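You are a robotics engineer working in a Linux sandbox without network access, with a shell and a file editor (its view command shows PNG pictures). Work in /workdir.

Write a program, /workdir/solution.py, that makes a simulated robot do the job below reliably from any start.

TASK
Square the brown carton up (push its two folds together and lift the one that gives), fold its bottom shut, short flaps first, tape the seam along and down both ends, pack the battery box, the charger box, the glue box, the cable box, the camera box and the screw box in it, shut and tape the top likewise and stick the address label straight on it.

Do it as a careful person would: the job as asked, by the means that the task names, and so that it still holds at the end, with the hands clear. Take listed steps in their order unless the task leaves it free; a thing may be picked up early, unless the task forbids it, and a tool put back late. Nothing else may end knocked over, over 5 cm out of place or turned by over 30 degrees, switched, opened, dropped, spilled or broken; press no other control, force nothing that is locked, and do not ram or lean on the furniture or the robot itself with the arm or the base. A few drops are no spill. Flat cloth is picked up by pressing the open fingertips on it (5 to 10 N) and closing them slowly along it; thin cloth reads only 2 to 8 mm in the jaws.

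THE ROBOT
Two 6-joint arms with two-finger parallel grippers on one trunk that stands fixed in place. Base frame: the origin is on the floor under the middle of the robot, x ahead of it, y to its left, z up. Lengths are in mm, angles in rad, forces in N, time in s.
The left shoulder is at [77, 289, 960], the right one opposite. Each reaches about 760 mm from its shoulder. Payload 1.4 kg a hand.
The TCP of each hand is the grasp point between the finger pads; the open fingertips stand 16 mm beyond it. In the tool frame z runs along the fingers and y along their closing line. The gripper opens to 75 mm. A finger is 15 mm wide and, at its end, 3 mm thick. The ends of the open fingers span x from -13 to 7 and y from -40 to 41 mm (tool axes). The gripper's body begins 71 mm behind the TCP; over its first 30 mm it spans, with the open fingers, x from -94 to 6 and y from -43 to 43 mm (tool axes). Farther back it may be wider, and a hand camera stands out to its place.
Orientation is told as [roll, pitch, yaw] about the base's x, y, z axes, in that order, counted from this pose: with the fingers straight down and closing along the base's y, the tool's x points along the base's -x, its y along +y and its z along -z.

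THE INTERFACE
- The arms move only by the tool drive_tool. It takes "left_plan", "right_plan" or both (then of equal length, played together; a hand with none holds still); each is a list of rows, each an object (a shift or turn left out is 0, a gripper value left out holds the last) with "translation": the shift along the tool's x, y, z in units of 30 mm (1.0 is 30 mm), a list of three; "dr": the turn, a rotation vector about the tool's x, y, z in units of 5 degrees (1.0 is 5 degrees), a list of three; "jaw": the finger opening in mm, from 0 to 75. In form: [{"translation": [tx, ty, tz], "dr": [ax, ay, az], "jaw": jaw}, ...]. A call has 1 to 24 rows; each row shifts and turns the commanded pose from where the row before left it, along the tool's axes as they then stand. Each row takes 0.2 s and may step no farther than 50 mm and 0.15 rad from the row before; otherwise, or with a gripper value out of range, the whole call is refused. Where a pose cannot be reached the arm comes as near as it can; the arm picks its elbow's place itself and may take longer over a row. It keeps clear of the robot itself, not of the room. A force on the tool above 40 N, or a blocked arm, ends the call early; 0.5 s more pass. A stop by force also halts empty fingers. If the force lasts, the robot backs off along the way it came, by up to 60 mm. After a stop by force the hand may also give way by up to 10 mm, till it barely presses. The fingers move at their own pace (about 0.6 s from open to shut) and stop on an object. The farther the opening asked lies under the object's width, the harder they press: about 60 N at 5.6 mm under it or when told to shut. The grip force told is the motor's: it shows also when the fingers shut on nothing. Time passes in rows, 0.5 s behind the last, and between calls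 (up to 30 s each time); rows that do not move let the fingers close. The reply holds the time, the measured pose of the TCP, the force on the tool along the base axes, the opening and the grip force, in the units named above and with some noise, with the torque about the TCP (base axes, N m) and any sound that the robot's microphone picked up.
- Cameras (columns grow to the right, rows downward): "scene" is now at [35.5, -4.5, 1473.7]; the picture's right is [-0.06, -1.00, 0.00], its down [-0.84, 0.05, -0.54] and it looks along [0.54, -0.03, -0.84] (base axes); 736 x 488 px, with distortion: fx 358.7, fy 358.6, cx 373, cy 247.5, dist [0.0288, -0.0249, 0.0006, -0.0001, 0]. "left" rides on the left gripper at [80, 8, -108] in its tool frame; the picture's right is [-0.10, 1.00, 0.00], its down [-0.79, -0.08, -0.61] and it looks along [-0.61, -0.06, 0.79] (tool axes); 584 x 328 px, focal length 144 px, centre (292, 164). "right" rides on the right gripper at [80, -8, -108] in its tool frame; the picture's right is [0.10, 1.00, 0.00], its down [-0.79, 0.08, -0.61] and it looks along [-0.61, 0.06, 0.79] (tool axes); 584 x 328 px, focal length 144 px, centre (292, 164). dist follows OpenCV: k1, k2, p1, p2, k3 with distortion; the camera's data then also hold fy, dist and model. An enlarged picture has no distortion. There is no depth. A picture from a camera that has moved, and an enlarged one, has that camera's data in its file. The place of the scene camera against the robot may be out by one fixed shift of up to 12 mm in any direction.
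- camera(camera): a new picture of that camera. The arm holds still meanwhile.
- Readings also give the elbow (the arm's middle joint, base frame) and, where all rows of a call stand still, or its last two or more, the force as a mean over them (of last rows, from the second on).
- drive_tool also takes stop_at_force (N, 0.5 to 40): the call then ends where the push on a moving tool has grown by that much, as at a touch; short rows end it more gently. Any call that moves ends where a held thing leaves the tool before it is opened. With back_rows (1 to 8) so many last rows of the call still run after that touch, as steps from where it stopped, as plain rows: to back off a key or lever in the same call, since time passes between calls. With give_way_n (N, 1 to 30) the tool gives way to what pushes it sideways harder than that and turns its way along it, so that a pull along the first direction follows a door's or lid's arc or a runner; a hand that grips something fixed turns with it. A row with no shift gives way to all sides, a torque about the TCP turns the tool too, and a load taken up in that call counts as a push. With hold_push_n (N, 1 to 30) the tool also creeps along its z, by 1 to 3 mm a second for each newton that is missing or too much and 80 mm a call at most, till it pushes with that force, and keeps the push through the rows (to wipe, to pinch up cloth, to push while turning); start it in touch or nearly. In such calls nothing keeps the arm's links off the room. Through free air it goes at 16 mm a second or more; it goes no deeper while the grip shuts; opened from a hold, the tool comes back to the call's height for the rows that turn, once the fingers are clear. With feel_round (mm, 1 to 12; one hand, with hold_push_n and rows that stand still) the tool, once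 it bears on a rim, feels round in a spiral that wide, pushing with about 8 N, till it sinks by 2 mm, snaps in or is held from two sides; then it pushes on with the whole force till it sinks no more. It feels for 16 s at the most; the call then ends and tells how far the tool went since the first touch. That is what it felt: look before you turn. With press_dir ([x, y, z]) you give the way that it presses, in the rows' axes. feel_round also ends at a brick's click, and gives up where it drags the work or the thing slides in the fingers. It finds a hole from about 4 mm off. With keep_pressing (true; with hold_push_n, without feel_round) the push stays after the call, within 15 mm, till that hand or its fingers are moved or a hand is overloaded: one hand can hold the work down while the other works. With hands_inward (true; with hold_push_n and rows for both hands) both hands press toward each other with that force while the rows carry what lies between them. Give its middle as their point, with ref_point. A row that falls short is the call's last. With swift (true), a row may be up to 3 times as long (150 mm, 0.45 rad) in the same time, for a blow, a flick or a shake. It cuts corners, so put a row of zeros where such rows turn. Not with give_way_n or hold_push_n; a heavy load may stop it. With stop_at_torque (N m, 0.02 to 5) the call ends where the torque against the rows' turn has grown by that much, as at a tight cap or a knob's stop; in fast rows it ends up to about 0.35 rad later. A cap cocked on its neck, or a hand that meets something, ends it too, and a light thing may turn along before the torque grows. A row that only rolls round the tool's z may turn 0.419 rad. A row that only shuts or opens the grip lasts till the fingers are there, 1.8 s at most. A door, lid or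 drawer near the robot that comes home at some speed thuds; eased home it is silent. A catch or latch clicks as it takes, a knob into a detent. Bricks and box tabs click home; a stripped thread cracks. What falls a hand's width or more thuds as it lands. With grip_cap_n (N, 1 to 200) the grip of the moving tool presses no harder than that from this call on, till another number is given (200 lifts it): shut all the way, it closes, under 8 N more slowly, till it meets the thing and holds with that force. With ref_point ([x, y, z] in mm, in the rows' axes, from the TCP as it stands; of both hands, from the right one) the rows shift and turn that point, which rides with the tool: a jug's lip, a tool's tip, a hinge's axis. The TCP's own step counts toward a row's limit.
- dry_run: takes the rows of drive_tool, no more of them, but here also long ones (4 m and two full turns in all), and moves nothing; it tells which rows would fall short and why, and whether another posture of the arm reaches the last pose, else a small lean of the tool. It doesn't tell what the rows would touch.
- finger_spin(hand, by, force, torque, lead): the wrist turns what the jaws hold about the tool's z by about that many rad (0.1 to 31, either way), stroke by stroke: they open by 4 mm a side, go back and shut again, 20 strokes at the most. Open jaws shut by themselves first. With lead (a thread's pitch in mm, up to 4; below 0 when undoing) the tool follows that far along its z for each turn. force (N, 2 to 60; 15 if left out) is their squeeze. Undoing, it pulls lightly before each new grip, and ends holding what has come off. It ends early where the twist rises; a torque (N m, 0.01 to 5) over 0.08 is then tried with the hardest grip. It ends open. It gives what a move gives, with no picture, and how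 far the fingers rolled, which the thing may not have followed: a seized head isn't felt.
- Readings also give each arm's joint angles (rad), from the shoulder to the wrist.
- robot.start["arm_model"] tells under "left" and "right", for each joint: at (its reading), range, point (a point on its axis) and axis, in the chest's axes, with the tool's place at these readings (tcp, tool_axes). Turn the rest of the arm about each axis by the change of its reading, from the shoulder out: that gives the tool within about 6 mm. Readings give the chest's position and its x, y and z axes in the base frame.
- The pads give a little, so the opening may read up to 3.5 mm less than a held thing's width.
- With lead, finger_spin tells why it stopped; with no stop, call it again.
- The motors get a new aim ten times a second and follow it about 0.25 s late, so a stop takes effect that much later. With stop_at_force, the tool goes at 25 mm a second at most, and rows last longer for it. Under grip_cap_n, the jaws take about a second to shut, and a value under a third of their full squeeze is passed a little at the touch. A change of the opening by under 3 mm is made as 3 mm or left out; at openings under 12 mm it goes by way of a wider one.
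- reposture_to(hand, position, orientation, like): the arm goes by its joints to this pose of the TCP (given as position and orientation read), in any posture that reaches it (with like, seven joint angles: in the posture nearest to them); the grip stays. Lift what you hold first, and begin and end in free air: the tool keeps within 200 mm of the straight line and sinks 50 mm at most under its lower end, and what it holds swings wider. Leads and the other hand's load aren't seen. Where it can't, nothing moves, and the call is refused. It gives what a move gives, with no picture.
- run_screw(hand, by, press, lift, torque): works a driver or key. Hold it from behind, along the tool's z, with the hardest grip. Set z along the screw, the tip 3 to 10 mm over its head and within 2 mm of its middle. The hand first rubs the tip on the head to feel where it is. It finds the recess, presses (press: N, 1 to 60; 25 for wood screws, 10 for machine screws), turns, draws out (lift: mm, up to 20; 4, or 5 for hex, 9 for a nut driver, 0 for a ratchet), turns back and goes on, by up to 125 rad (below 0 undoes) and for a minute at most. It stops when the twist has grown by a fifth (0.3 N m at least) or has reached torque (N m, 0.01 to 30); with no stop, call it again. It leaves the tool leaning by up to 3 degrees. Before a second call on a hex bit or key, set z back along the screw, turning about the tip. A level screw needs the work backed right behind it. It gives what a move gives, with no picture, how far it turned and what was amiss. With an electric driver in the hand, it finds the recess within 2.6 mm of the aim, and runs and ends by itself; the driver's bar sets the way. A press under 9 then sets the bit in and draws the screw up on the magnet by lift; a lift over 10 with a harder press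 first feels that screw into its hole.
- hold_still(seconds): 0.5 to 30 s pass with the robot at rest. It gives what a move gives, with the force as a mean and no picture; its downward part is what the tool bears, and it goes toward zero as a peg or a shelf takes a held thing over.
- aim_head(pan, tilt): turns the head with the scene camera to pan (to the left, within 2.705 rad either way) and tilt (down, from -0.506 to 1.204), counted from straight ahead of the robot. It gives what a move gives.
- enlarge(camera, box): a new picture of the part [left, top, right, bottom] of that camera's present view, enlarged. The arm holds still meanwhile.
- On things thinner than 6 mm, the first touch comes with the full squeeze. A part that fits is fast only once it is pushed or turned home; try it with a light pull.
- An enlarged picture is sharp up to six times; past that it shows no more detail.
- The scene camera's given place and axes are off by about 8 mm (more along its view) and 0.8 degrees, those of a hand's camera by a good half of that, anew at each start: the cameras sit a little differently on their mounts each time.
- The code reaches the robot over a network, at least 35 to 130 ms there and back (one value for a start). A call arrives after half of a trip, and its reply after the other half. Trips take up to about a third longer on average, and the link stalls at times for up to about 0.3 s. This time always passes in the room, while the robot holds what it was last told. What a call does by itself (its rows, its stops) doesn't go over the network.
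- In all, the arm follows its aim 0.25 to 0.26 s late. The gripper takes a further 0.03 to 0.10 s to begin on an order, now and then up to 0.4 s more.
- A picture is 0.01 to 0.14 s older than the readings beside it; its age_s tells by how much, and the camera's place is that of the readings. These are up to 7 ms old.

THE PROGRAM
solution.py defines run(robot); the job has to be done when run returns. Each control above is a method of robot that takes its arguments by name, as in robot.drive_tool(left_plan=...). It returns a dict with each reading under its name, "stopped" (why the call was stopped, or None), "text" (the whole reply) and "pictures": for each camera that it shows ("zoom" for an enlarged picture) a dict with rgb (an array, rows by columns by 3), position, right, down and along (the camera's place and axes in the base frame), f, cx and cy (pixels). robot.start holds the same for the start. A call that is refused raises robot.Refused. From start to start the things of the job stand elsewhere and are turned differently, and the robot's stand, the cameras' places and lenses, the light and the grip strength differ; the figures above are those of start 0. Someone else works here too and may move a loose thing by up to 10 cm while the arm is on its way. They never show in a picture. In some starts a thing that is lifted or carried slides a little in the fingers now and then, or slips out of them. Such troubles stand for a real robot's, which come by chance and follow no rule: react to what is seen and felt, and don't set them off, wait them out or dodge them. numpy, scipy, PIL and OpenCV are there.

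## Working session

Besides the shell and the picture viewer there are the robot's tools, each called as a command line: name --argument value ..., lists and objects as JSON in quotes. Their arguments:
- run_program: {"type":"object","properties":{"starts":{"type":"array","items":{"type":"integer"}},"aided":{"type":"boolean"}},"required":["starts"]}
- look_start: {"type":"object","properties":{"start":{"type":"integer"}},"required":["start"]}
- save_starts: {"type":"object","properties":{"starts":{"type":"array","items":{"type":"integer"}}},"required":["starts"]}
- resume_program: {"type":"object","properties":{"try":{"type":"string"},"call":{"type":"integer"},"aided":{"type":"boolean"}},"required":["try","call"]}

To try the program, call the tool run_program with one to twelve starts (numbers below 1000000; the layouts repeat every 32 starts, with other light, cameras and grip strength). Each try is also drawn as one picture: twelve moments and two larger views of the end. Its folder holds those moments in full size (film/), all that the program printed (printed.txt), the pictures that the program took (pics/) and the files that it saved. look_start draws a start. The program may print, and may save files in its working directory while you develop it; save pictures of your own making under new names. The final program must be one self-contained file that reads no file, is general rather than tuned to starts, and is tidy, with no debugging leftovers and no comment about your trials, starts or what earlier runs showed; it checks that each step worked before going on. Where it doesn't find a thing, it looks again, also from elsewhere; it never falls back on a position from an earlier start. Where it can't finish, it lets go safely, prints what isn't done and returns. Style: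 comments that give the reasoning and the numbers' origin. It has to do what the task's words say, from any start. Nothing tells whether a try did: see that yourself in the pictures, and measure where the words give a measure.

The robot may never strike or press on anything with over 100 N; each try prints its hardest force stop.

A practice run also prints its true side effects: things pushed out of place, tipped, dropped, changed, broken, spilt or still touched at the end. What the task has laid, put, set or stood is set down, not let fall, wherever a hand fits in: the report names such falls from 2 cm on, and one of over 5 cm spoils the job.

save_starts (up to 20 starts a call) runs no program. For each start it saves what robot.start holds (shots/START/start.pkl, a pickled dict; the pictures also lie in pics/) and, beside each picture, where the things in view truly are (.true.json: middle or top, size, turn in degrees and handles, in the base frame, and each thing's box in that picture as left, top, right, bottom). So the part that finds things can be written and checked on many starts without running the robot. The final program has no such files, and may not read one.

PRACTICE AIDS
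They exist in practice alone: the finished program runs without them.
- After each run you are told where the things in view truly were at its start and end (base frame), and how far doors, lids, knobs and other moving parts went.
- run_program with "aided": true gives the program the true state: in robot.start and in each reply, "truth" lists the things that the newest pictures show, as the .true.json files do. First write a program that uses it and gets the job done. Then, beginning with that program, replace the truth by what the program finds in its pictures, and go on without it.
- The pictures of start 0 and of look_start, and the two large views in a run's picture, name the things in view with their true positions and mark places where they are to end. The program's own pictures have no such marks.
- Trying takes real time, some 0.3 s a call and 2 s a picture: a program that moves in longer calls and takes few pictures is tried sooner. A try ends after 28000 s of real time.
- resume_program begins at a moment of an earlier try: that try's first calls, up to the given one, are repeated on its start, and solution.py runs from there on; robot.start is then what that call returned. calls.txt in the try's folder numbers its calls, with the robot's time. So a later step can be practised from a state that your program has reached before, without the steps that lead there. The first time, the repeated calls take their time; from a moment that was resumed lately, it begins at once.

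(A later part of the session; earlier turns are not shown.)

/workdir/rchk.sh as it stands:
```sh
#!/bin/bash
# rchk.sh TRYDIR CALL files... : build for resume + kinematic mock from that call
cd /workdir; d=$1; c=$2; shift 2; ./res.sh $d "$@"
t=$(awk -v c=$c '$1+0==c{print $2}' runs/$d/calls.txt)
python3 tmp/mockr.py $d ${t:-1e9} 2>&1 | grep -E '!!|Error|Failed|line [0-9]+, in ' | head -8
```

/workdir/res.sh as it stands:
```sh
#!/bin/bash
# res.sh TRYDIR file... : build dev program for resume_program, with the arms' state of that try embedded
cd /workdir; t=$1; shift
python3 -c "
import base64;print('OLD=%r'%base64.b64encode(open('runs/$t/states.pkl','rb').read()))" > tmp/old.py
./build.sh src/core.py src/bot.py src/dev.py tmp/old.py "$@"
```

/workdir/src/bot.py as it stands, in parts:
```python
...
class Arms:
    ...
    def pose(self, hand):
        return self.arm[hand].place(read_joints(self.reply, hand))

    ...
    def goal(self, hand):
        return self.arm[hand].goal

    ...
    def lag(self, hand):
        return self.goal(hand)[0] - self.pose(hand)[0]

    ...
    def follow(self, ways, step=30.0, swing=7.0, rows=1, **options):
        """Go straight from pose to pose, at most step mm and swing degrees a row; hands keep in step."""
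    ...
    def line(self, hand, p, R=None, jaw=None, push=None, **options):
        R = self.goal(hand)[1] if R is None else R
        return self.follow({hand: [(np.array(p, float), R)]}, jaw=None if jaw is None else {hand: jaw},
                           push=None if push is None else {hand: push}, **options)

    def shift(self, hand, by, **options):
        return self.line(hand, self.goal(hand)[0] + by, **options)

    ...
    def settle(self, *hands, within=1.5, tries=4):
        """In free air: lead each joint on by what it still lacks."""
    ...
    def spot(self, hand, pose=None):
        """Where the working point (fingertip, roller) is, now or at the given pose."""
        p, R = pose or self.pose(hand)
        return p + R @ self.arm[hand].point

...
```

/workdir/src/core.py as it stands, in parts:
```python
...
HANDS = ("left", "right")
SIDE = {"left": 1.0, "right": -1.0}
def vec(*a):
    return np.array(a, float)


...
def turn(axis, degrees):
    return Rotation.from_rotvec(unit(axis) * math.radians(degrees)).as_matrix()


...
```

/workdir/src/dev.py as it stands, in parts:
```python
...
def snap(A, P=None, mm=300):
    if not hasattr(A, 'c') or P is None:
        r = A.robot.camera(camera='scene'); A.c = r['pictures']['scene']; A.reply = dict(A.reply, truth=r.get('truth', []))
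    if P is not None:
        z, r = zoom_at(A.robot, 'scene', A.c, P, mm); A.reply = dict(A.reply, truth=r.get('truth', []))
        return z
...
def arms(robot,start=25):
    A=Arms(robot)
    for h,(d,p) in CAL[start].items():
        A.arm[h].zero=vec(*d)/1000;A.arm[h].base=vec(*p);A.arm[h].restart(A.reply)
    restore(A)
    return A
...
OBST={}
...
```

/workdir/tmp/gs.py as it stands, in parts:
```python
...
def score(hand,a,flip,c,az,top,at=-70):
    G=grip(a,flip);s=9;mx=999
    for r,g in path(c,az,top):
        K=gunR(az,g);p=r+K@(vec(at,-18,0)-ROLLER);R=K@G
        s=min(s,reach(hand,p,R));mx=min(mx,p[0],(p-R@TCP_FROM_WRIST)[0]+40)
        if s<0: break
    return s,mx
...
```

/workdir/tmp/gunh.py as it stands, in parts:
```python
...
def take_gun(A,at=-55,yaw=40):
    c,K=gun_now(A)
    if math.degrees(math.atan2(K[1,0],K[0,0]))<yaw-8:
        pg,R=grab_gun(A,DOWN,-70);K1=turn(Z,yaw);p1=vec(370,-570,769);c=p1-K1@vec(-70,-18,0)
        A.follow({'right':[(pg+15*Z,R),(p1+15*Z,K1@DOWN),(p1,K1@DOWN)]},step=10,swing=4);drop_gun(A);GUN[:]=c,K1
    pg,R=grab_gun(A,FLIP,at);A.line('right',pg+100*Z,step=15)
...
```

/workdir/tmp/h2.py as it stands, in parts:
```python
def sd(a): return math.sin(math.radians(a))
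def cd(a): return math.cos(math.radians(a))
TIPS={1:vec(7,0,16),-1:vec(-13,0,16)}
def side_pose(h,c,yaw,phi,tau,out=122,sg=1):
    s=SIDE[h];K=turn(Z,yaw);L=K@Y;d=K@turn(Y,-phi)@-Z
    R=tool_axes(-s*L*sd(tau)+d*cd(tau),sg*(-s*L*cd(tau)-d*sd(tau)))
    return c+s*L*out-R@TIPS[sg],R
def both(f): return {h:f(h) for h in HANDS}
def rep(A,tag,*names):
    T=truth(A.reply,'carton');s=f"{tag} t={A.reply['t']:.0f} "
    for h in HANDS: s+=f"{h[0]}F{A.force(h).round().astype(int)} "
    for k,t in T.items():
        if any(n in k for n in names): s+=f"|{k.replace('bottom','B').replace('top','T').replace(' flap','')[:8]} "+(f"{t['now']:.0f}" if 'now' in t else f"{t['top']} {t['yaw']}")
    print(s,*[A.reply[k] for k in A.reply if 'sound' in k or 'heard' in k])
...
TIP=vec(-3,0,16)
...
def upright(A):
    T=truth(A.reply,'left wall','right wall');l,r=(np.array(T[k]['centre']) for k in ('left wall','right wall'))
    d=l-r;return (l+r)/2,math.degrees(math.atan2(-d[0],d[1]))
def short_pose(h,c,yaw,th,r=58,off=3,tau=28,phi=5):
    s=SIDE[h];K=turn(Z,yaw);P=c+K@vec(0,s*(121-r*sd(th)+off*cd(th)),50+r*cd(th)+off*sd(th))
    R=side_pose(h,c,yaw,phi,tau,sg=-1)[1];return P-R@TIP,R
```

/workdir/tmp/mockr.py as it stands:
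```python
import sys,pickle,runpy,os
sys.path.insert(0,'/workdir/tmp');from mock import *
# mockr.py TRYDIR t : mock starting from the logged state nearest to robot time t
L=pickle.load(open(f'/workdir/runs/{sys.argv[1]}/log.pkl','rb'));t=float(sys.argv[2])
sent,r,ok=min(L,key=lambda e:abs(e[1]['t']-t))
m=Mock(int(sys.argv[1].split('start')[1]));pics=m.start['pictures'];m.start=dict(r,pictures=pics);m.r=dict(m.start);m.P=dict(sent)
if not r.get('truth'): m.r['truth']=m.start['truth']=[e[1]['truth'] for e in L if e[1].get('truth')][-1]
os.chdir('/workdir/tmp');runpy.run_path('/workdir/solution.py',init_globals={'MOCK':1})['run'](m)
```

resume_program --try "037_start25" --call 105 --aided true

```text
start 25: the program ran to its end; ended at 224 s after 21 calls; force stops 0; side effects: none; picture: runs/038_start25/film.png
truly, at the start (base frame, mm): battery box middle [387.0, 116.0, 749.0], turned -144.0 degrees; brown carton inside top [445.0, -105.0, 828.0], turned -90.0 degrees; charger box middle [601.0, 267.0, 757.0], turned 140.0 degrees; glue box middle [444.0, 211.0, 753.0], turned -178.0 degrees; cable box middle [515.0, 85.0, 752.0], turned -2.0 degrees; camera box middle [432.0, 336.0, 751.0], turned -15.0 degrees; screw box middle [550.0, 158.0, 750.0], turned -67.0 degrees; address label middle [665.0, 150.0, 815.0], turned -90.0 degrees; brown carton left bottom flap middle [400.0, -70.0, 749.0], turned to 0.0 degrees (shut 90.0, open 0.0); brown carton front bottom flap middle [396.0, -105.0, 742.0], turned to 0.0 degrees (shut 90.0, open 0.0); brown carton left wall middle [490.0, -70.0, 749.0], turned to 2.0 degrees (shut 90.0, open 0.0); brown carton back bottom flap middle [396.0, -275.0, 752.0], turned to 0.0 degrees (shut 90.0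, open 0.0); brown carton back wall middle [490.0, -275.0, 752.0], turned to 178.0 degrees (shut 90.0, open 0.0); brown carton left top flap middle [580.0, -70.0, 749.0], turned to 0.0 degrees (shut 90.0, open 0.0); brown carton front top flap middle [584.0, -105.0, 742.0], turned to 0.0 degrees (shut 90.0, open 0.0); brown carton back top flap middle [584.0, -275.0, 752.0], turned to 0.0 degrees (shut 90.0, open 0.0)
truly, at the end (base frame, mm): brown carton middle [321.0, -177.0, 876.0], turned -88.0 degrees; battery box middle [387.0, 116.0, 749.0], turned -144.0 degrees; brown carton inside top [407.0, -174.0, 921.0], turned -88.0 degrees; charger box middle [601.0, 267.0, 757.0], turned 140.0 degrees; glue box middle [444.0, 211.0, 753.0], turned -178.0 degrees; cable box middle [515.0, 95.0, 752.0], turned 4.0 degrees; camera box middle [432.0, 336.0, 751.0], turned -15.0 degrees; screw box middle [550.0, 158.0, 750.0], turned -67.0 degrees; address label middle [665.0, 150.0, 815.0], turned -90.0 degrees; brown carton right bottom flap middle [411.0, -262.0, 949.0], turned to 52.9 degrees (shut 90.0, open 0.0); brown carton front bottom flap middle [320.0, -177.0, 970.0], turned to -1.4 degrees (shut 90.0, open 0.0); brown carton left bottom flap middle [403.0, -60.0, 966.0], turned to 9.6 degrees (shut 90.0, open 0.0); brown carton back bottom flap middle [494.0, -171.0, 970.0], turned to 0.0 degrees (shut 90.0, open 0.0); brown carton left wall middle [402.0, -53.0, 876.0], turned to 89.5 degrees (shut 90.0, open 0.0); brown carton right wall middle [413.0, -296.0, 876.0], turned to 89.5 degrees (shut 90.0, open 0.0); brown carton back wall middle [494.0, -171.0, 876.0], turned to 90.5 degrees (shut 90.0, open 0.0)
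truly, parts that move: brown carton left bottom flap turns from 90 (shut) to 0 (open) degrees: 0 at the start, 0 to 25.2 on the way, 9.6 at the end; brown carton front bottom flap turns from 90 (shut) to 0 (open) degrees: 0 at the start, -1.6 to 0.7 on the way, -1.4 at the end; brown carton left wall turns from 90 (shut) to 0 (open) degrees: 2 at the start, 2 to 92.8 on the way, 89.5 at the end; brown carton back bottom flap turns from 90 (shut) to 0 (open) degrees: 0 at the start, 0 to 0 on the way, 0 at the end; brown carton back wall turns from 90 (shut) to 0 (open) degrees: 178 at the start, 87.2 to 178 on the way, 90.5 at the end; brown carton left top flap turns from 90 (shut) to 0 (open) degrees: 0 at the start, 0 to 0.8 on the way, 0.8 at the end; brown carton front top flap turns from 90 (shut) to 0 (open) degrees: 0 at the start, 0 to 0 on the way, 0 at the end; brown carton back top flap turns from 90 (shut) to 0 (open) degrees: 0 at the start, 0 to 0 on the way, 0 at the end
restored 161.2 161.2
free t=168 lF[0 0 0] rF[ 0  0 -1] |left wal 90|right B -0|left B 0|left T 1|right T 0
[399.5 -85.5 876. ] -0.7073193685442566
90 t=178 lF[ 1 -9 -6] rF[ 1  6 -7] |inside [406.0, -99.0, 921.0] -91.0|right B 69|left B 25|left wal 93|front B -2|back B 0
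back t=183 lF[-1  0  1] rF[0 0 0] |inside [403.0, -112.0, 921.0] -90.0|left B 10|right B 37|left wal 92|front B -1|back B 0
120 t=188 lF[ 1 -5 -7] rF[ 0  2 -3] |inside [408.0, -133.0, 921.0] -90.0|right B 104|left B 21|left wal 92|front B -1|back B 0
back t=194 lF[-1  0  1] rF[0 0 0] |inside [407.0, -162.0, 921.0] -88.0|right B 53|left B 10|front B -1|back B 0|left wal 92
140 t=201 lF[ 0  0 -1] rF[ 0  0 -1] |inside [407.0, -170.0, 921.0] -88.0|left wal 91|left B 10|right B 53|front B -1|back B 0
back t=208 lF[0 0 1] rF[ 0  0 -1] |inside [407.0, -174.0, 921.0] -88.0|right B 53|front B -1|left B 10|back B 0|left wal 90
later t=224 lF[0 0 1] rF[ 0  1 -2] |inside [407.0, -174.0, 921.0] -88.0|right B 53|front B -1|left B 10|back B 0|left wal 90
```

```bash
cd /workdir; ls runs/038_start25/film; python3 - <<'E'
import cv2,glob
fs=sorted(glob.glob('/workdir/runs/038_start25/film/*'))
import numpy as np
ims=[cv2.resize(cv2.imread(f)[40:380,130:640],None,fx=.9,fy=.9) for f in fs[2:11]]
for im,f in zip(ims,fs[2:11]): cv2.putText(im,f[-8:-4],(4,16),0,.6,(0,255,255),2)
cv2.imwrite('/workdir/tmp/t.png',np.vstack([np.hstack(ims[i:i+3]) for i in (0,3,6)]))
E
```

```text
00_138s.png
01_145s.png
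02_153s.png
03_153s.png
04_161s.png
05_168s.png
06_178s.png
07_188s.png
08_200s.png
09_200s.png
10_224s.png
11_224s.png
```

View /workdir/tmp/t.png

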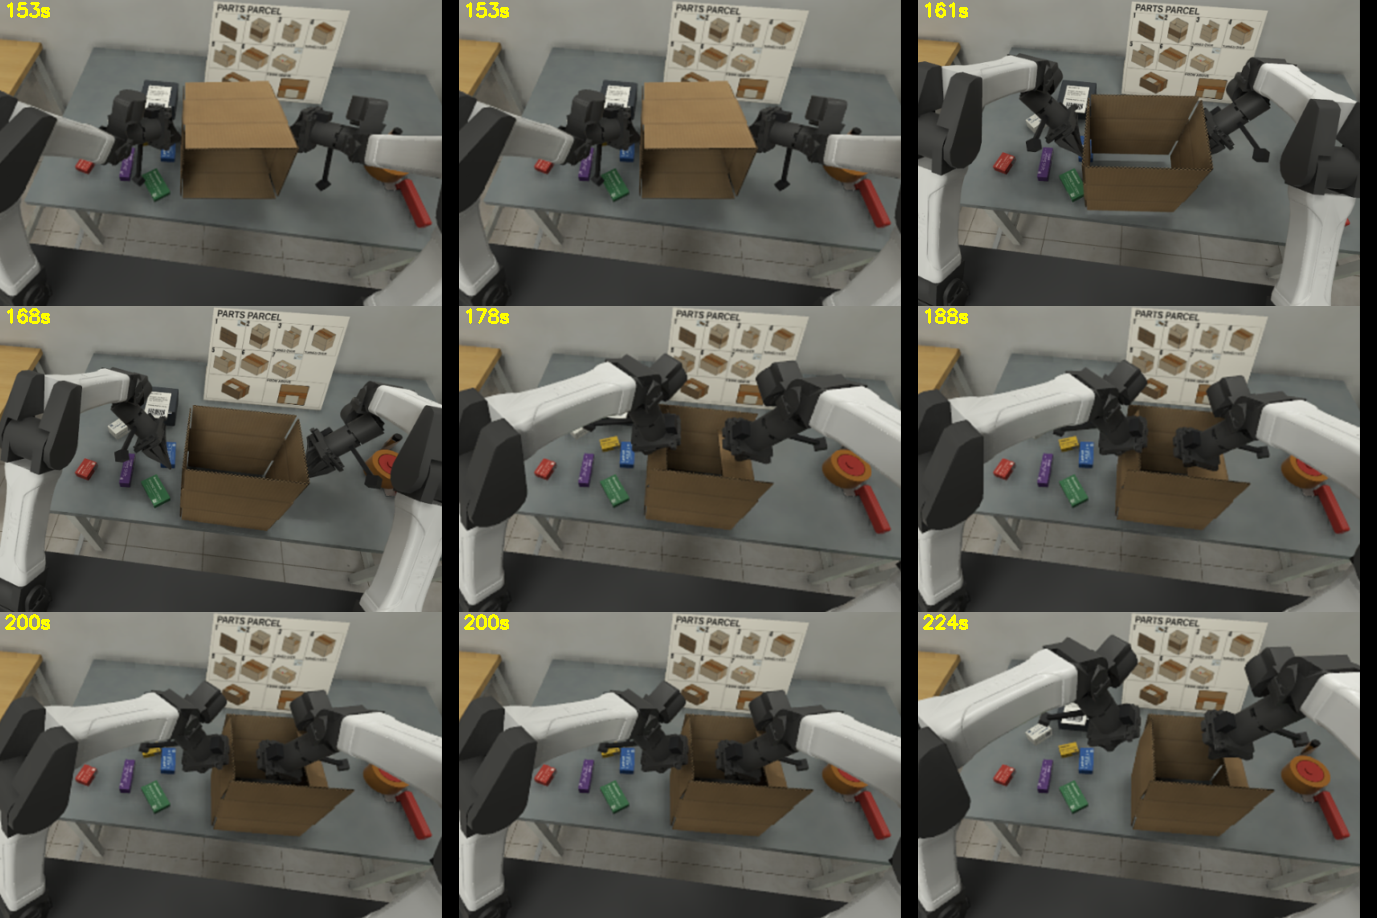

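```bash
cd /workdir; tail -22 runs/038_start25/calls.txt | head -10; cat > tmp/f7.py <<'E'
@logged
def run(robot):
    A=arms(robot);snap(A)
    c,yaw=upright(A);K=turn(Z,yaw)
    def go(ths,F=3,r=68):
        t=ths[-1]
        A.follow(both(lambda h:[short_pose(h,c,yaw,t,r=r if t<100 else r-(t-100)*.3,tau=28 if t<100 else 28-(t-100)*.3) for t in ths]),step=8,push=both(lambda h:F*K@vec(0,-SIDE[h]*cd(t),-sd(t))))
    def pr(tag): rep(A,tag,'left wall','left bottom','right bottom','inside');print('    ',*[A.lag(h).round() for h in HANDS])
    go([0],2)
    for t in (20,40,60,90,120,140,155): go([t-10,t]);pr(t)
    go([130,100,70,50],0);pr('back')
    go([70,100,130,155]);A.reply=robot.hold_still(seconds=4);pr('held')
    go([130,100,70,50],0);pr('back');A.reply=robot.hold_still(seconds=20);pr('later')
E
./rchk.sh 038_start25 113 tmp/h2.py tmp/f7.py
```

```text
105 161.2 s drive_tool
106 161.3 s camera
107 163.1 s drive_tool
108 164.9 s drive_tool
109 166.3 s drive_tool
110 168.1 s drive_tool
111 168.2 s camera
112 169.6 s drive_tool
113 172.9 s drive_tool
114 178.1 s drive_tool
```

resume_program --try "038_start25" --call 113 --aided true

```text
start 25: the program ran to its end; ended at 222 s after 14 calls; force stops 0; side effects: none; picture: runs/039_start25/film.png
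truly, at the start (base frame, mm): battery box middle [387.0, 116.0, 749.0], turned -144.0 degrees; brown carton inside top [445.0, -105.0, 828.0], turned -90.0 degrees; charger box middle [601.0, 267.0, 757.0], turned 140.0 degrees; glue box middle [444.0, 211.0, 753.0], turned -178.0 degrees; cable box middle [515.0, 85.0, 752.0], turned -2.0 degrees; camera box middle [432.0, 336.0, 751.0], turned -15.0 degrees; screw box middle [550.0, 158.0, 750.0], turned -67.0 degrees; address label middle [665.0, 150.0, 815.0], turned -90.0 degrees; brown carton left bottom flap middle [400.0, -70.0, 749.0], turned to 0.0 degrees (shut 90.0, open 0.0); brown carton front bottom flap middle [396.0, -105.0, 742.0], turned to 0.0 degrees (shut 90.0, open 0.0); brown carton left wall middle [490.0, -70.0, 749.0], turned to 2.0 degrees (shut 90.0, open 0.0); brown carton back bottom flap middle [396.0, -275.0, 752.0], turned to 0.0 degrees (shut 90.0, open 0.0); brown carton back wall middle [490.0, -275.0, 752.0], turned to 178.0 degrees (shut 90.0, open 0.0); brown carton left top flap middle [580.0, -70.0, 749.0], turned to 0.0 degrees (shut 90.0, open 0.0); brown carton front top flap middle [584.0, -105.0, 742.0], turned to 0.0 degrees (shut 90.0, open 0.0); brown carton back top flap middle [584.0, -275.0, 752.0], turned to 0.0 degrees (shut 90.0, open 0.0)
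truly, at the end (base frame, mm): brown carton middle [315.0, -85.0, 876.0], turned -91.0 degrees; battery box middle [387.0, 116.0, 749.0], turned -144.0 degrees; brown carton inside top [402.0, -86.0, 921.0], turned -91.0 degrees; charger box middle [601.0, 267.0, 757.0], turned 140.0 degrees; glue box middle [444.0, 211.0, 753.0], turned -178.0 degrees; cable box middle [515.0, 95.0, 752.0], turned 4.0 degrees; camera box middle [432.0, 336.0, 751.0], turned -15.0 degrees; screw box middle [550.0, 158.0, 750.0], turned -67.0 degrees; address label middle [665.0, 150.0, 815.0], turned -90.0 degrees; brown carton left bottom flap middle [403.0, -8.0, 921.0], turned to 93.2 degrees (shut 90.0, open 0.0); brown carton right bottom flap middle [401.0, -165.0, 921.0], turned to 92.5 degrees (shut 90.0, open 0.0); brown carton left wall middle [403.0, 35.0, 876.0], turned to 89.9 degrees (shut 90.0, open 0.0); brown carton front bottom flap middle [315.0, -85.0, 970.0], turned to 0.7 degrees (shut 90.0, open 0.0); brown carton right wall middle [400.0, -208.0, 876.0], turned to 89.9 degrees (shut 90.0, open 0.0); brown carton back bottom flap middle [489.0, -88.0, 970.0], turned to 0.0 degrees (shut 90.0, open 0.0); brown carton back wall middle [489.0, -88.0, 876.0], turned to 90.1 degrees (shut 90.0, open 0.0)
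truly, parts that move: brown carton left bottom flap turns from 90 (shut) to 0 (open) degrees: 0 at the start, 0 to 155.8 on the way, 93.2 at the end; brown carton front bottom flap turns from 90 (shut) to 0 (open) degrees: 0 at the start, 0 to 0.7 on the way, 0.7 at the end; brown carton left wall turns from 90 (shut) to 0 (open) degrees: 2 at the start, 2 to 90.5 on the way, 89.9 at the end; brown carton back bottom flap turns from 90 (shut) to 0 (open) degrees: 0 at the start, 0 to 0 on the way, 0 at the end; brown carton back wall turns from 90 (shut) to 0 (open) degrees: 178 at the start, 89.5 to 178 on the way, 90.1 at the end; brown carton left top flap turns from 90 (shut) to 0 (open) degrees: 0 at the start, 0 to 0.8 on the way, 0.8 at the end; brown carton front top flap turns from 90 (shut) to 0 (open) degrees: 0 at the start, 0 to 0 on the way, 0 at the end; brown carton back top flap turns from 90 (shut) to 0 (open) degrees: 0 at the start, 0 to 0 on the way, 0 at the end
restored 172.9 172.9
20 t=176 lF[-1 -3  0] rF[ 0  4 -2] |inside [400.0, -86.0, 921.0] -91.0|left B 15|right B 16|left wal 90
     [-2. -5.  3.] [-2.  4. -0.]
40 t=178 lF[ 0 -4 -3] rF[ 0  4 -3] |inside [400.0, -86.0, 921.0] -91.0|left B 30|right B 32|left wal 90
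     [ -1. -11.   2.] [-1.  7.  1.]
60 t=179 lF[ 0 -3 -2] rF[ 0  3 -4] |inside [400.0, -86.0, 921.0] -91.0|left B 54|right B 53|left wal 90
     [-1. -7.  3.] [-1.  6.  0.]
90 t=181 lF[ 0 -1 -4] rF[ 0  1 -4] |inside [402.0, -87.0, 921.0] -91.0|left B 89|right B 86|left wal 90
     [-2. -6.  0.] [-2.  3. -1.]
120 t=182 lF[ 0  2 -3] rF[ 0 -1 -4] |inside [402.0, -86.0, 921.0] -91.0|right B 119|left B 123|left wal 90
     [0. 1. 2.] [-2.  0. -1.]
140 t=184 lF[ 0  3 -2] rF[ 0 -3 -3] |inside [402.0, -86.0, 921.0] -91.0|left B 139|right B 139|left wal 90
     [-2.  3. -2.] [-1. -2. -1.]
155 t=185 lF[ 0  3 -1] rF[ 0 -3 -1] |inside [402.0, -86.0, 921.0] -91.0|right B 156|left B 155|left wal 90
     [ 1.  4. -0.] [ 1. -3.  2.]
back t=189 lF[0 0 1] rF[0 0 0] |inside [401.0, -86.0, 921.0] -91.0|left B 82|right B 82|left wal 90
     [-1.  0.  3.] [-1. -0.  2.]
held t=197 lF[ 0  3 -2] rF[ 0 -3 -2] |inside [402.0, -86.0, 921.0] -91.0|left B 156|right B 155|left wal 90
     [ 0.  4. -0.] [-1. -2. -0.]
back t=201 lF[0 0 1] rF[0 0 0] |inside [402.0, -86.0, 921.0] -91.0|left B 93|right B 92|left wal 90
     [0. 0. 3.] [-0. -1.  0.]
later t=222 lF[0 0 0] rF[ 0  0 -1] |inside [402.0, -86.0, 921.0] -91.0|left B 93|right B 92|left wal 90
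     [-1.  1.  0.] [-1. -0. -1.]
```

```bash
cd /workdir
cat >> tmp/h2.py <<'E'
def long_pose(h,c,yaw,th,r=66,off=3,tau=45,phi=10,dy=6,sg=-1):
    s=SIDE[h];K=turn(Z,yaw);P=c+K@vec(-s*(87-r*sd(th)+off*cd(th)),s*dy,53+r*cd(th)+off*sd(th))
    R=side_pose(h,c,yaw,phi,tau,sg=sg)[1];return P-R@TIP,R
E
cat > tmp/f8.py <<'E'
@logged
def run(robot):
    A=arms(robot);snap(A)
    c,yaw=upright(A);K=turn(Z,yaw)
    up=lambda g,d:(g[0]+d,g[1])
    A.follow(both(lambda h:[up(A.goal(h),vec(0,30*SIDE[h],60))]))
    OBST['near']=(c+K@vec(-87,0,0),K,vec(2,120,137));OBST['far']=(c+K@vec(87,0,0),K,vec(2,120,137))
    A.follow(both(lambda h:[up(long_pose(h,c,yaw,0,off=25),vec(0,50*SIDE[h],45)),long_pose(h,c,yaw,0,off=22)]));OBST.clear()
    def go(ths,F=4):
        t=ths[-1]
        A.follow(both(lambda h:[long_pose(h,c,yaw,t,r=68 if t<50 else 68-(t-50)*.4) for t in ths]),step=8,push=both(lambda h:F*K@vec(SIDE[h]*cd(t),0,-sd(t))))
    def pr(tag): rep(A,tag,'left wall','bottom','inside');print('    ',*[A.lag(h).round() for h in HANDS])
    A.settle(*HANDS,within=3,tries=1)
    go([0],2.5)
    for t in (20,40,60,80,90): go([t-10,t],4 if t<80 else 6);pr(t)
    go([90],9);A.reply=robot.hold_still(seconds=6);pr('held');snap(A,c+50*Z,300)
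    go([70,50,30,20],0);pr('back');A.reply=robot.hold_still(seconds=5);pr('later')
E
./rchk.sh 039_start25 127 tmp/h2.py tmp/f8.py; tail -2 runs/039_start25/calls.txt
```

```text
126 200.9 s drive_tool
127 221.5 s hold_still
```

resume_program --try "039_start25" --call 127 --aided true

```text
start 25: the program ran to its end; ended at 250 s after 15 calls; force stops 0; side effects: none; picture: runs/040_start25/film.png
truly, at the start (base frame, mm): battery box middle [387.0, 116.0, 749.0], turned -144.0 degrees; brown carton inside top [445.0, -105.0, 828.0], turned -90.0 degrees; charger box middle [601.0, 267.0, 757.0], turned 140.0 degrees; glue box middle [444.0, 211.0, 753.0], turned -178.0 degrees; cable box middle [515.0, 85.0, 752.0], turned -2.0 degrees; camera box middle [432.0, 336.0, 751.0], turned -15.0 degrees; screw box middle [550.0, 158.0, 750.0], turned -67.0 degrees; address label middle [665.0, 150.0, 815.0], turned -90.0 degrees; brown carton left bottom flap middle [400.0, -70.0, 749.0], turned to 0.0 degrees (shut 90.0, open 0.0); brown carton front bottom flap middle [396.0, -105.0, 742.0], turned to 0.0 degrees (shut 90.0, open 0.0); brown carton left wall middle [490.0, -70.0, 749.0], turned to 2.0 degrees (shut 90.0, open 0.0); brown carton back bottom flap middle [396.0, -275.0, 752.0], turned to 0.0 degrees (shut 90.0, open 0.0); brown carton back wall middle [490.0, -275.0, 752.0], turned to 178.0 degrees (shut 90.0, open 0.0); brown carton left top flap middle [580.0, -70.0, 749.0], turned to 0.0 degrees (shut 90.0, open 0.0); brown carton front top flap middle [584.0, -105.0, 742.0], turned to 0.0 degrees (shut 90.0, open 0.0); brown carton back top flap middle [584.0, -275.0, 752.0], turned to 0.0 degrees (shut 90.0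, open 0.0)
truly, at the end (base frame, mm): brown carton middle [294.0, -65.0, 876.0], turned -102.0 degrees; battery box middle [387.0, 116.0, 749.0], turned -144.0 degrees; charger box middle [601.0, 267.0, 757.0], turned 140.0 degrees; glue box middle [444.0, 211.0, 753.0], turned -178.0 degrees; cable box middle [515.0, 95.0, 752.0], turned 4.0 degrees; camera box middle [432.0, 336.0, 751.0], turned -15.0 degrees; screw box middle [550.0, 158.0, 750.0], turned -67.0 degrees; address label middle [665.0, 150.0, 815.0], turned -90.0 degrees; brown carton back bottom flap middle [447.0, -101.0, 967.0], turned to 22.6 degrees (shut 90.0, open 0.0); brown carton front bottom flap middle [328.0, -72.0, 953.0], turned to 52.9 degrees (shut 90.0, open 0.0); brown carton left bottom flap middle [394.0, -8.0, 921.0], turned to 93.0 degrees (shut 90.0, open 0.0); brown carton back wall middle [463.0, -105.0, 876.0], turned to 91.4 degrees (shut 90.0, open 0.0); brown carton right bottom flap middle [363.0, -162.0, 921.0], turned to 92.3 degrees (shut 90.0, open 0.0); brown carton left wall middle [404.0, 34.0, 876.0], turned to 88.6 degrees (shut 90.0, open 0.0); brown carton right wall middle [353.0, -204.0, 876.0], turned to 88.6 degrees (shut 90.0, open 0.0); brown carton front top flap middle [295.0, -65.0, 783.0], turned to 1.2 degrees (shut 90.0, open 0.0)
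truly, parts that move: brown carton left bottom flap turns from 90 (shut) to 0 (open) degrees: 0 at the start, 0 to 155.8 on the way, 93 at the end; brown carton front bottom flap turns from 90 (shut) to 0 (open) degrees: 0 at the start, 0 to 90.3 on the way, 52.9 at the end; brown carton left wall turns from 90 (shut) to 0 (open) degrees: 2 at the start, 2 to 92.1 on the way, 88.6 at the end; brown carton back bottom flap turns from 90 (shut) to 0 (open) degrees: 0 at the start, 0 to 42.3 on the way, 22.6 at the end; brown carton back wall turns from 90 (shut) to 0 (open) degrees: 178 at the start, 87.9 to 178 on the way, 91.4 at the end; brown carton left top flap turns from 90 (shut) to 0 (open) degrees: 0 at the start, 0 to 0.8 on the way, 0.8 at the end; brown carton front top flap turns from 90 (shut) to 0 (open) degrees: 0 at the start, 0 to 1.2 on the way, 1.2 at the end; brown carton back top flap turns from 90 (shut) to 0 (open) degrees: 0 at the start, 0 to 0 on the way, 0 at the end
restored 200.9 221.5
20 t=228 lF[ 5 -1 -2] rF[-5  0  0] |inside [403.0, -91.0, 921.0] -95.0|front B 12|back B 17|right B 92|left B 93|left wal 92
     [ 5. -1.  0.] [-2.  2. -0.]
40 t=230 lF[ 6 -1 -4] rF[-5  0 -2] |inside [406.0, -92.0, 921.0] -95.0|front B 22|back B 27|right B 92|left B 93|left wal 92
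     [14.  1. -2.] [-10.   3.  -6.]
60 t=231 lF[ 4 -1 -5] rF[-4  1 -6] |inside [405.0, -92.0, 921.0] -95.0|front B 48|back B 33|left B 93|right B 92|left wal 92
     [10.  4. -7.] [-18.   2. -18.]
80 t=233 lF[ 3  0 -7] rF[-5 -1 -5] |inside [402.0, -91.0, 921.0] -95.0|back B 41|front B 79|left B 93|right B 92|left wal 92
     [13.  4.  0.] [-25.   1. -12.]
90 t=234 lF[ 1  1 -6] rF[-4 -1 -6] |inside [400.0, -91.0, 921.0] -95.0|back B 42|front B 90|left B 93|right B 92|left wal 92
     [ 3.  6. -2.] [-26.   0. -16.]
held t=241 lF[ 0  1 -9] rF[-4 -1 -9] |inside [400.0, -91.0, 921.0] -95.0|back B 42|front B 90|left B 93|right B 92|left wal 92
     [ 3.  5. -0.] [-26.   1. -14.]
back t=244 lF[1 0 0] rF[ 0 -1  1] |inside [379.0, -83.0, 921.0] -102.0|back B 23|front B 53|left B 93|right B 92|left wal 89
     [ 4. -3.  5.] [-1. -2.  2.]
later t=250 lF[1 0 0] rF[ 0 -1  0] |inside [379.0, -83.0, 921.0] -102.0|back B 23|front B 53|left B 93|right B 92|left wal 89
     [ 4. -3.  5.] [-2. -2.  1.]
```

```bash
cd /workdir; cat > tmp/gs2.py <<'E'
exec(open('/workdir/tmp/gs.py').read().split("if __name__")[0])
np.set_printoptions(precision=2,suppress=True)
def full(hand,a,flip,c,az,at):
    s=9;mx=999
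    for top in (848,934):
        s1,m=score(hand,a,flip,c,az,top,at);s=min(s,s1);mx=min(mx,m)
    return s,mx
import sys
for flip in (1,0):
  for a in (0,20,35,50):
    for az in range(-30,121,15):
        row=[]
        for x in (350,400,450,500):
            for y in (0,-75,-150):
                s,m=full('right',a,flip,(x,y),az,-60)
                row.append('%3d'%(100*s)+('*' if m<220 else ' ') if s>0 else '  . ')
            row.append('|')
        if sum('.' not in r and r!='|' for r in row)>1: print(flip,'%3d %4d'%(a,az),''.join(row))
E
python3 tmp/gs2.py
```

```text
1   0  -15   .   .   1*|  .   .   5 |  .   .  17 |  .   .   . |
1   0    0   .   5   3 |  .  16  13 |  .  31  29 |  .   .  47 |
1   0   15  20* 13* 15*| 35* 28* 30*| 46  46  45 | 22  54  50 |
1   0   30  34* 30* 22*| 52* 40* 23*| 55* 42* 25*| 62  45  29 |
1   0   45  38* 21*  6*| 37* 20*  5*| 38* 21*  6*| 41* 24*  9*|
1   0   60  18*  4*  . | 17*  2*  . | 18*  3*  . | 20*  5*  . |
1   0   75   0*  .   . |  .   .   . |  0*  .   . |  3*  .   . |
1  20   15   .   .  20*|  .   .  27*|  .   .  35 |  .   .  43 |
1  20   30  24* 27* 27*| 34* 36* 37*| 37* 45* 48*| 25  54  59 |
1  20   45  39* 37* 34*| 49* 49* 48*| 59* 61* 52*| 69* 73* 59*|
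1  20   60  53* 46* 26*| 66* 45* 21*| 69* 46* 18*|  9* 12*  . |
1  20   75  43* 19*  7*| 37* 11*  . |  .   .   . |  .   .   . |
1  35   30   .   .  12*|  .   .  35*|  .   .  40*|  .   .  47 |
1  35   45  16* 35* 34*| 41* 41* 40*| 47* 48* 50*|  .   7*  . |
1  35   60  43* 40* 36*| 52* 50* 35*|  .   .   . |  .   .   . |
1  35   75  38* 33*  7*|  .   .   . |  .   .   . |  .   .   . |
1  50   60   3* 15*  9*|  .   .   . |  .   .   . |  .   .   . |
```

```bash
cd /workdir; tail -16 runs/040_start25/calls.txt | head -6; cat >> tmp/h2.py <<'E'
def fold(A,pose,normal,angles,F0,most=11,pr=None):
    F=both(lambda h:F0);last=angles[0]
    for t in angles:
        for again in range(3):
            A.follow(both(lambda h:[pose(h,(t+last)/2),pose(h,t)]),step=10,push=both(lambda h:F[h]*normal(h,t)));last=t
            lag=both(lambda h:float((A.spot(h,A.goal(h))-A.spot(h))@normal(h,t)))
            for h in HANDS: F[h]=float(np.clip(F[h]+.2*lag[h],1,most))
            if pr: pr(t)
            if max(lag.values())<8: break
    return F
def hold_pose(c,yaw,along,up=0,tau=55,sg=-1,top=55):
    K=turn(Z,yaw);R=side_pose('left',c,yaw,0,tau,sg=sg)[1];return c+K@vec(0,along,top+up)-R@TIPS[-sg],R
E
cat > tmp/f9.py <<'E'
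@logged
def run(robot):
    A=arms(robot);snap(A)
    c,yaw=upright(A);K=turn(Z,yaw)
    up=lambda g,d:(g[0]+d,g[1])
    def pr(tag): rep(A,tag,'front bottom','back bottom','inside');print('    ',*[A.lag(h).round() for h in HANDS])
    P=lambda h,t,off=3:long_pose(h,c,yaw,t,r=70 if t<50 else 70-(t-50)*.4,dy=0,off=off,phi=10 if h=='left' else 0)
    A.follow(both(lambda h:[P(h,0,18)]));A.follow(both(lambda h:[P(h,0)]),step=6,push=both(lambda h:2*SIDE[h]*K@X))
    fold(A,P,lambda h,t:K@vec(SIDE[h]*cd(t),0,-sd(t)),[12,25,40,55,72,90],5,pr=pr)
    A.follow(both(lambda h:[P(h,90)]),rows=2,push=both(lambda h:-9*Z));A.reply=robot.hold_still(seconds=6)
    snap(A);pr('held');c,yaw=upright(A)
    A.follow({'left':[P('left',70),P('left',45),up(P('left',45),vec(0,20,25))]},push={'left':0*Z},step=10)
    A.arm['left'].point=TIPS[1]
    A.line('left',*hold_pose(c,yaw,75,75),jaw=75);A.settle('left',within=3,tries=1);pr('over')
    A.line('left',*hold_pose(c,yaw,75,0),push=-12*Z,step=8);pr('down')
    A.follow({'right':[up(P('right',90),vec(0,-20,30))]},push={'right':0*Z},step=8)
    A.line('left',*hold_pose(c,yaw,75,0),push=-17*Z,rows=2);pr('alone')
    A.shift('right',vec(0,-200,30));snap(A);snap(A,c+50*Z,250);pr('away')
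    take_gun(A);pr('gun')
E
./rchk.sh 040_start25 131 tmp/h2.py tmp/gunh.py tmp/f9.py
```

```text
127 221.5 s hold_still
128 221.6 s camera
129 222.8 s drive_tool
130 225.0 s drive_tool
131 225.7 s drive_tool
132 226.9 s drive_tool
```

resume_program --try "040_start25" --call 131 --aided true

```text
start 25: the program ran to its end; ended at 292 s after 50 calls; force stops 0; side effects: order carton back bottom is still touched; order carton front bottom is still touched; order gun is still touched; picture: runs/041_start25/film.png
truly, at the start (base frame, mm): battery box middle [387.0, 116.0, 749.0], turned -144.0 degrees; brown carton inside top [445.0, -105.0, 828.0], turned -90.0 degrees; charger box middle [601.0, 267.0, 757.0], turned 140.0 degrees; glue box middle [444.0, 211.0, 753.0], turned -178.0 degrees; cable box middle [515.0, 85.0, 752.0], turned -2.0 degrees; camera box middle [432.0, 336.0, 751.0], turned -15.0 degrees; screw box middle [550.0, 158.0, 750.0], turned -67.0 degrees; address label middle [665.0, 150.0, 815.0], turned -90.0 degrees; brown carton left bottom flap middle [400.0, -70.0, 749.0], turned to 0.0 degrees (shut 90.0, open 0.0); brown carton front bottom flap middle [396.0, -105.0, 742.0], turned to 0.0 degrees (shut 90.0, open 0.0); brown carton left wall middle [490.0, -70.0, 749.0], turned to 2.0 degrees (shut 90.0, open 0.0); brown carton back bottom flap middle [396.0, -275.0, 752.0], turned to 0.0 degrees (shut 90.0, open 0.0); brown carton back wall middle [490.0, -275.0, 752.0], turned to 178.0 degrees (shut 90.0, open 0.0); brown carton left top flap middle [580.0, -70.0, 749.0], turned to 0.0 degrees (shut 90.0, open 0.0); brown carton front top flap middle [584.0, -105.0, 742.0], turned to 0.0 degrees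 (shut 90.0, open 0.0); brown carton back top flap middle [584.0, -275.0, 752.0], turned to 0.0 degrees (shut 90.0, open 0.0)
truly, at the end (base frame, mm): brown carton middle [316.0, -84.0, 876.0], turned -93.0 degrees; battery box middle [387.0, 116.0, 749.0], turned -144.0 degrees; brown carton inside top [403.0, -89.0, 921.0], turned -93.0 degrees; charger box middle [601.0, 267.0, 757.0], turned 140.0 degrees; glue box middle [444.0, 211.0, 753.0], turned -178.0 degrees; cable box middle [515.0, 95.0, 752.0], turned 4.0 degrees; camera box middle [432.0, 336.0, 751.0], turned -15.0 degrees; screw box middle [550.0, 158.0, 750.0], turned -67.0 degrees; address label middle [665.0, 150.0, 815.0], turned -90.0 degrees; brown carton left bottom flap middle [408.0, -8.0, 921.0], turned to 93.3 degrees (shut 90.0, open 0.0); brown carton left wall middle [410.0, 35.0, 876.0], turned to 90.9 degrees (shut 90.0, open 0.0); red tape gun middle [409.0, -508.0, 868.0], turned 46.0 degrees; brown carton front bottom flap middle [359.0, -86.0, 928.0], turned to 88.5 degrees (shut 90.0, open 0.0); brown carton back bottom flap middle [447.0, -88.0, 927.0], turned to 90.4 degrees (shut 90.0, open 0.0); brown carton back wall middle [490.0, -91.0, 876.0], turned to 89.1 degrees (shut 90.0, open 0.0); brown carton left top flap middle [410.0, 34.0, 786.0], turned to 0.7 degrees (shut 90.0, open 0.0)
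truly, parts that move: brown carton left bottom flap turns from 90 (shut) to 0 (open) degrees: 0 at the start, 0 to 93.3 on the way, 93.3 at the end; brown carton front bottom flap turns from 90 (shut) to 0 (open) degrees: 0 at the start, 0 to 90.4 on the way, 88.5 at the end; brown carton left wall turns from 90 (shut) to 0 (open) degrees: 2 at the start, 2 to 91.5 on the way, 90.9 at the end; brown carton back bottom flap turns from 90 (shut) to 0 (open) degrees: 0 at the start, 0 to 90.4 on the way, 90.4 at the end; brown carton back wall turns from 90 (shut) to 0 (open) degrees: 178 at the start, 88.5 to 178 on the way, 89.1 at the end; brown carton left top flap turns from 90 (shut) to 0 (open) degrees: 0 at the start, 0 to 0.8 on the way, 0.7 at the end; brown carton front top flap turns from 90 (shut) to 0 (open) degrees: 0 at the start, -0.7 to 0.9 on the way, 0.9 at the end; brown carton back top flap turns from 90 (shut) to 0 (open) degrees: 0 at the start, 0 to 0 on the way, 0 at the end
restored 225.7 225.7
12 t=229 lF[ 4  0 -1] rF[-5  0  0] |inside [403.0, -88.0, 921.0] -93.0|front B 11|back B 13
     [-2. -1.  0.] [ 4. -1.  0.]
25 t=230 lF[ 6 -1 -3] rF[-5 -1 -1] |inside [404.0, -89.0, 921.0] -93.0|front B 16|back B 16
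     [ 7. -0. -1.] [-7. -0. -3.]
25 t=231 lF[ 6 -1 -3] rF[-7 -1 -1] |inside [404.0, -89.0, 921.0] -93.0|front B 18|back B 17
     [ 4. -1. -0.] [-5.  0. -2.]
40 t=232 lF[ 5  0 -4] rF[-6 -2 -1] |inside [404.0, -89.0, 921.0] -93.0|front B 39|back B 43
     [-1.  0.  1.] [ 4. -1.  3.]
55 t=233 lF[ 3  0 -5] rF[-4 -1 -3] |inside [404.0, -89.0, 921.0] -93.0|front B 59|back B 56
     [-1. -1.  5.] [2. 0. 0.]
72 t=234 lF[ 2 -1 -5] rF[-2 -1 -4] |inside [403.0, -89.0, 921.0] -93.0|front B 74|back B 70
     [ 2. -2.  1.] [ 1. -1. -3.]
90 t=235 lF[ 0  0 -6] rF[ 0  0 -5] |inside [403.0, -89.0, 921.0] -93.0|front B 90|back B 90
     [-1.  1. -2.] [-0.  0.  1.]
held t=243 lF[ 0  1 -9] rF[ 0 -1 -8] |inside [403.0, -89.0, 921.0] -93.0|front B 90|back B 90
     [ 0.  2. -0.] [-0.  1.  2.]
over t=248 lF[0 1 1] rF[ 0 -1 -8] |inside [403.0, -89.0, 921.0] -93.0|back B 90|front B 53
     [-0.  2.  2.] [-0.  0.  2.]
down t=250 lF[  1   0 -12] rF[ 0 -1 -8] |inside [404.0, -89.0, 921.0] -93.0|back B 90|front B 86
     [14.  0.  6.] [-0.  0.  2.]
alone t=253 lF[  1   1 -16] rF[ 1  1 -2] |inside [403.0, -89.0, 921.0] -93.0|back B 90|front B 88
     [14. -0.  8.] [-1. -0. -6.]
away t=255 lF[  1   1 -16] rF[ 0 -1  2] |inside [403.0, -89.0, 921.0] -93.0|front B 88|back B 90
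     [14. -0.  8.] [-32.   9.   6.]
gun t=292 lF[  1   1 -16] rF[-1 -1  1] |inside [403.0, -89.0, 921.0] -93.0|front B 88|back B 90
     [13.  0.  8.] [-4. -3. -1.]
```

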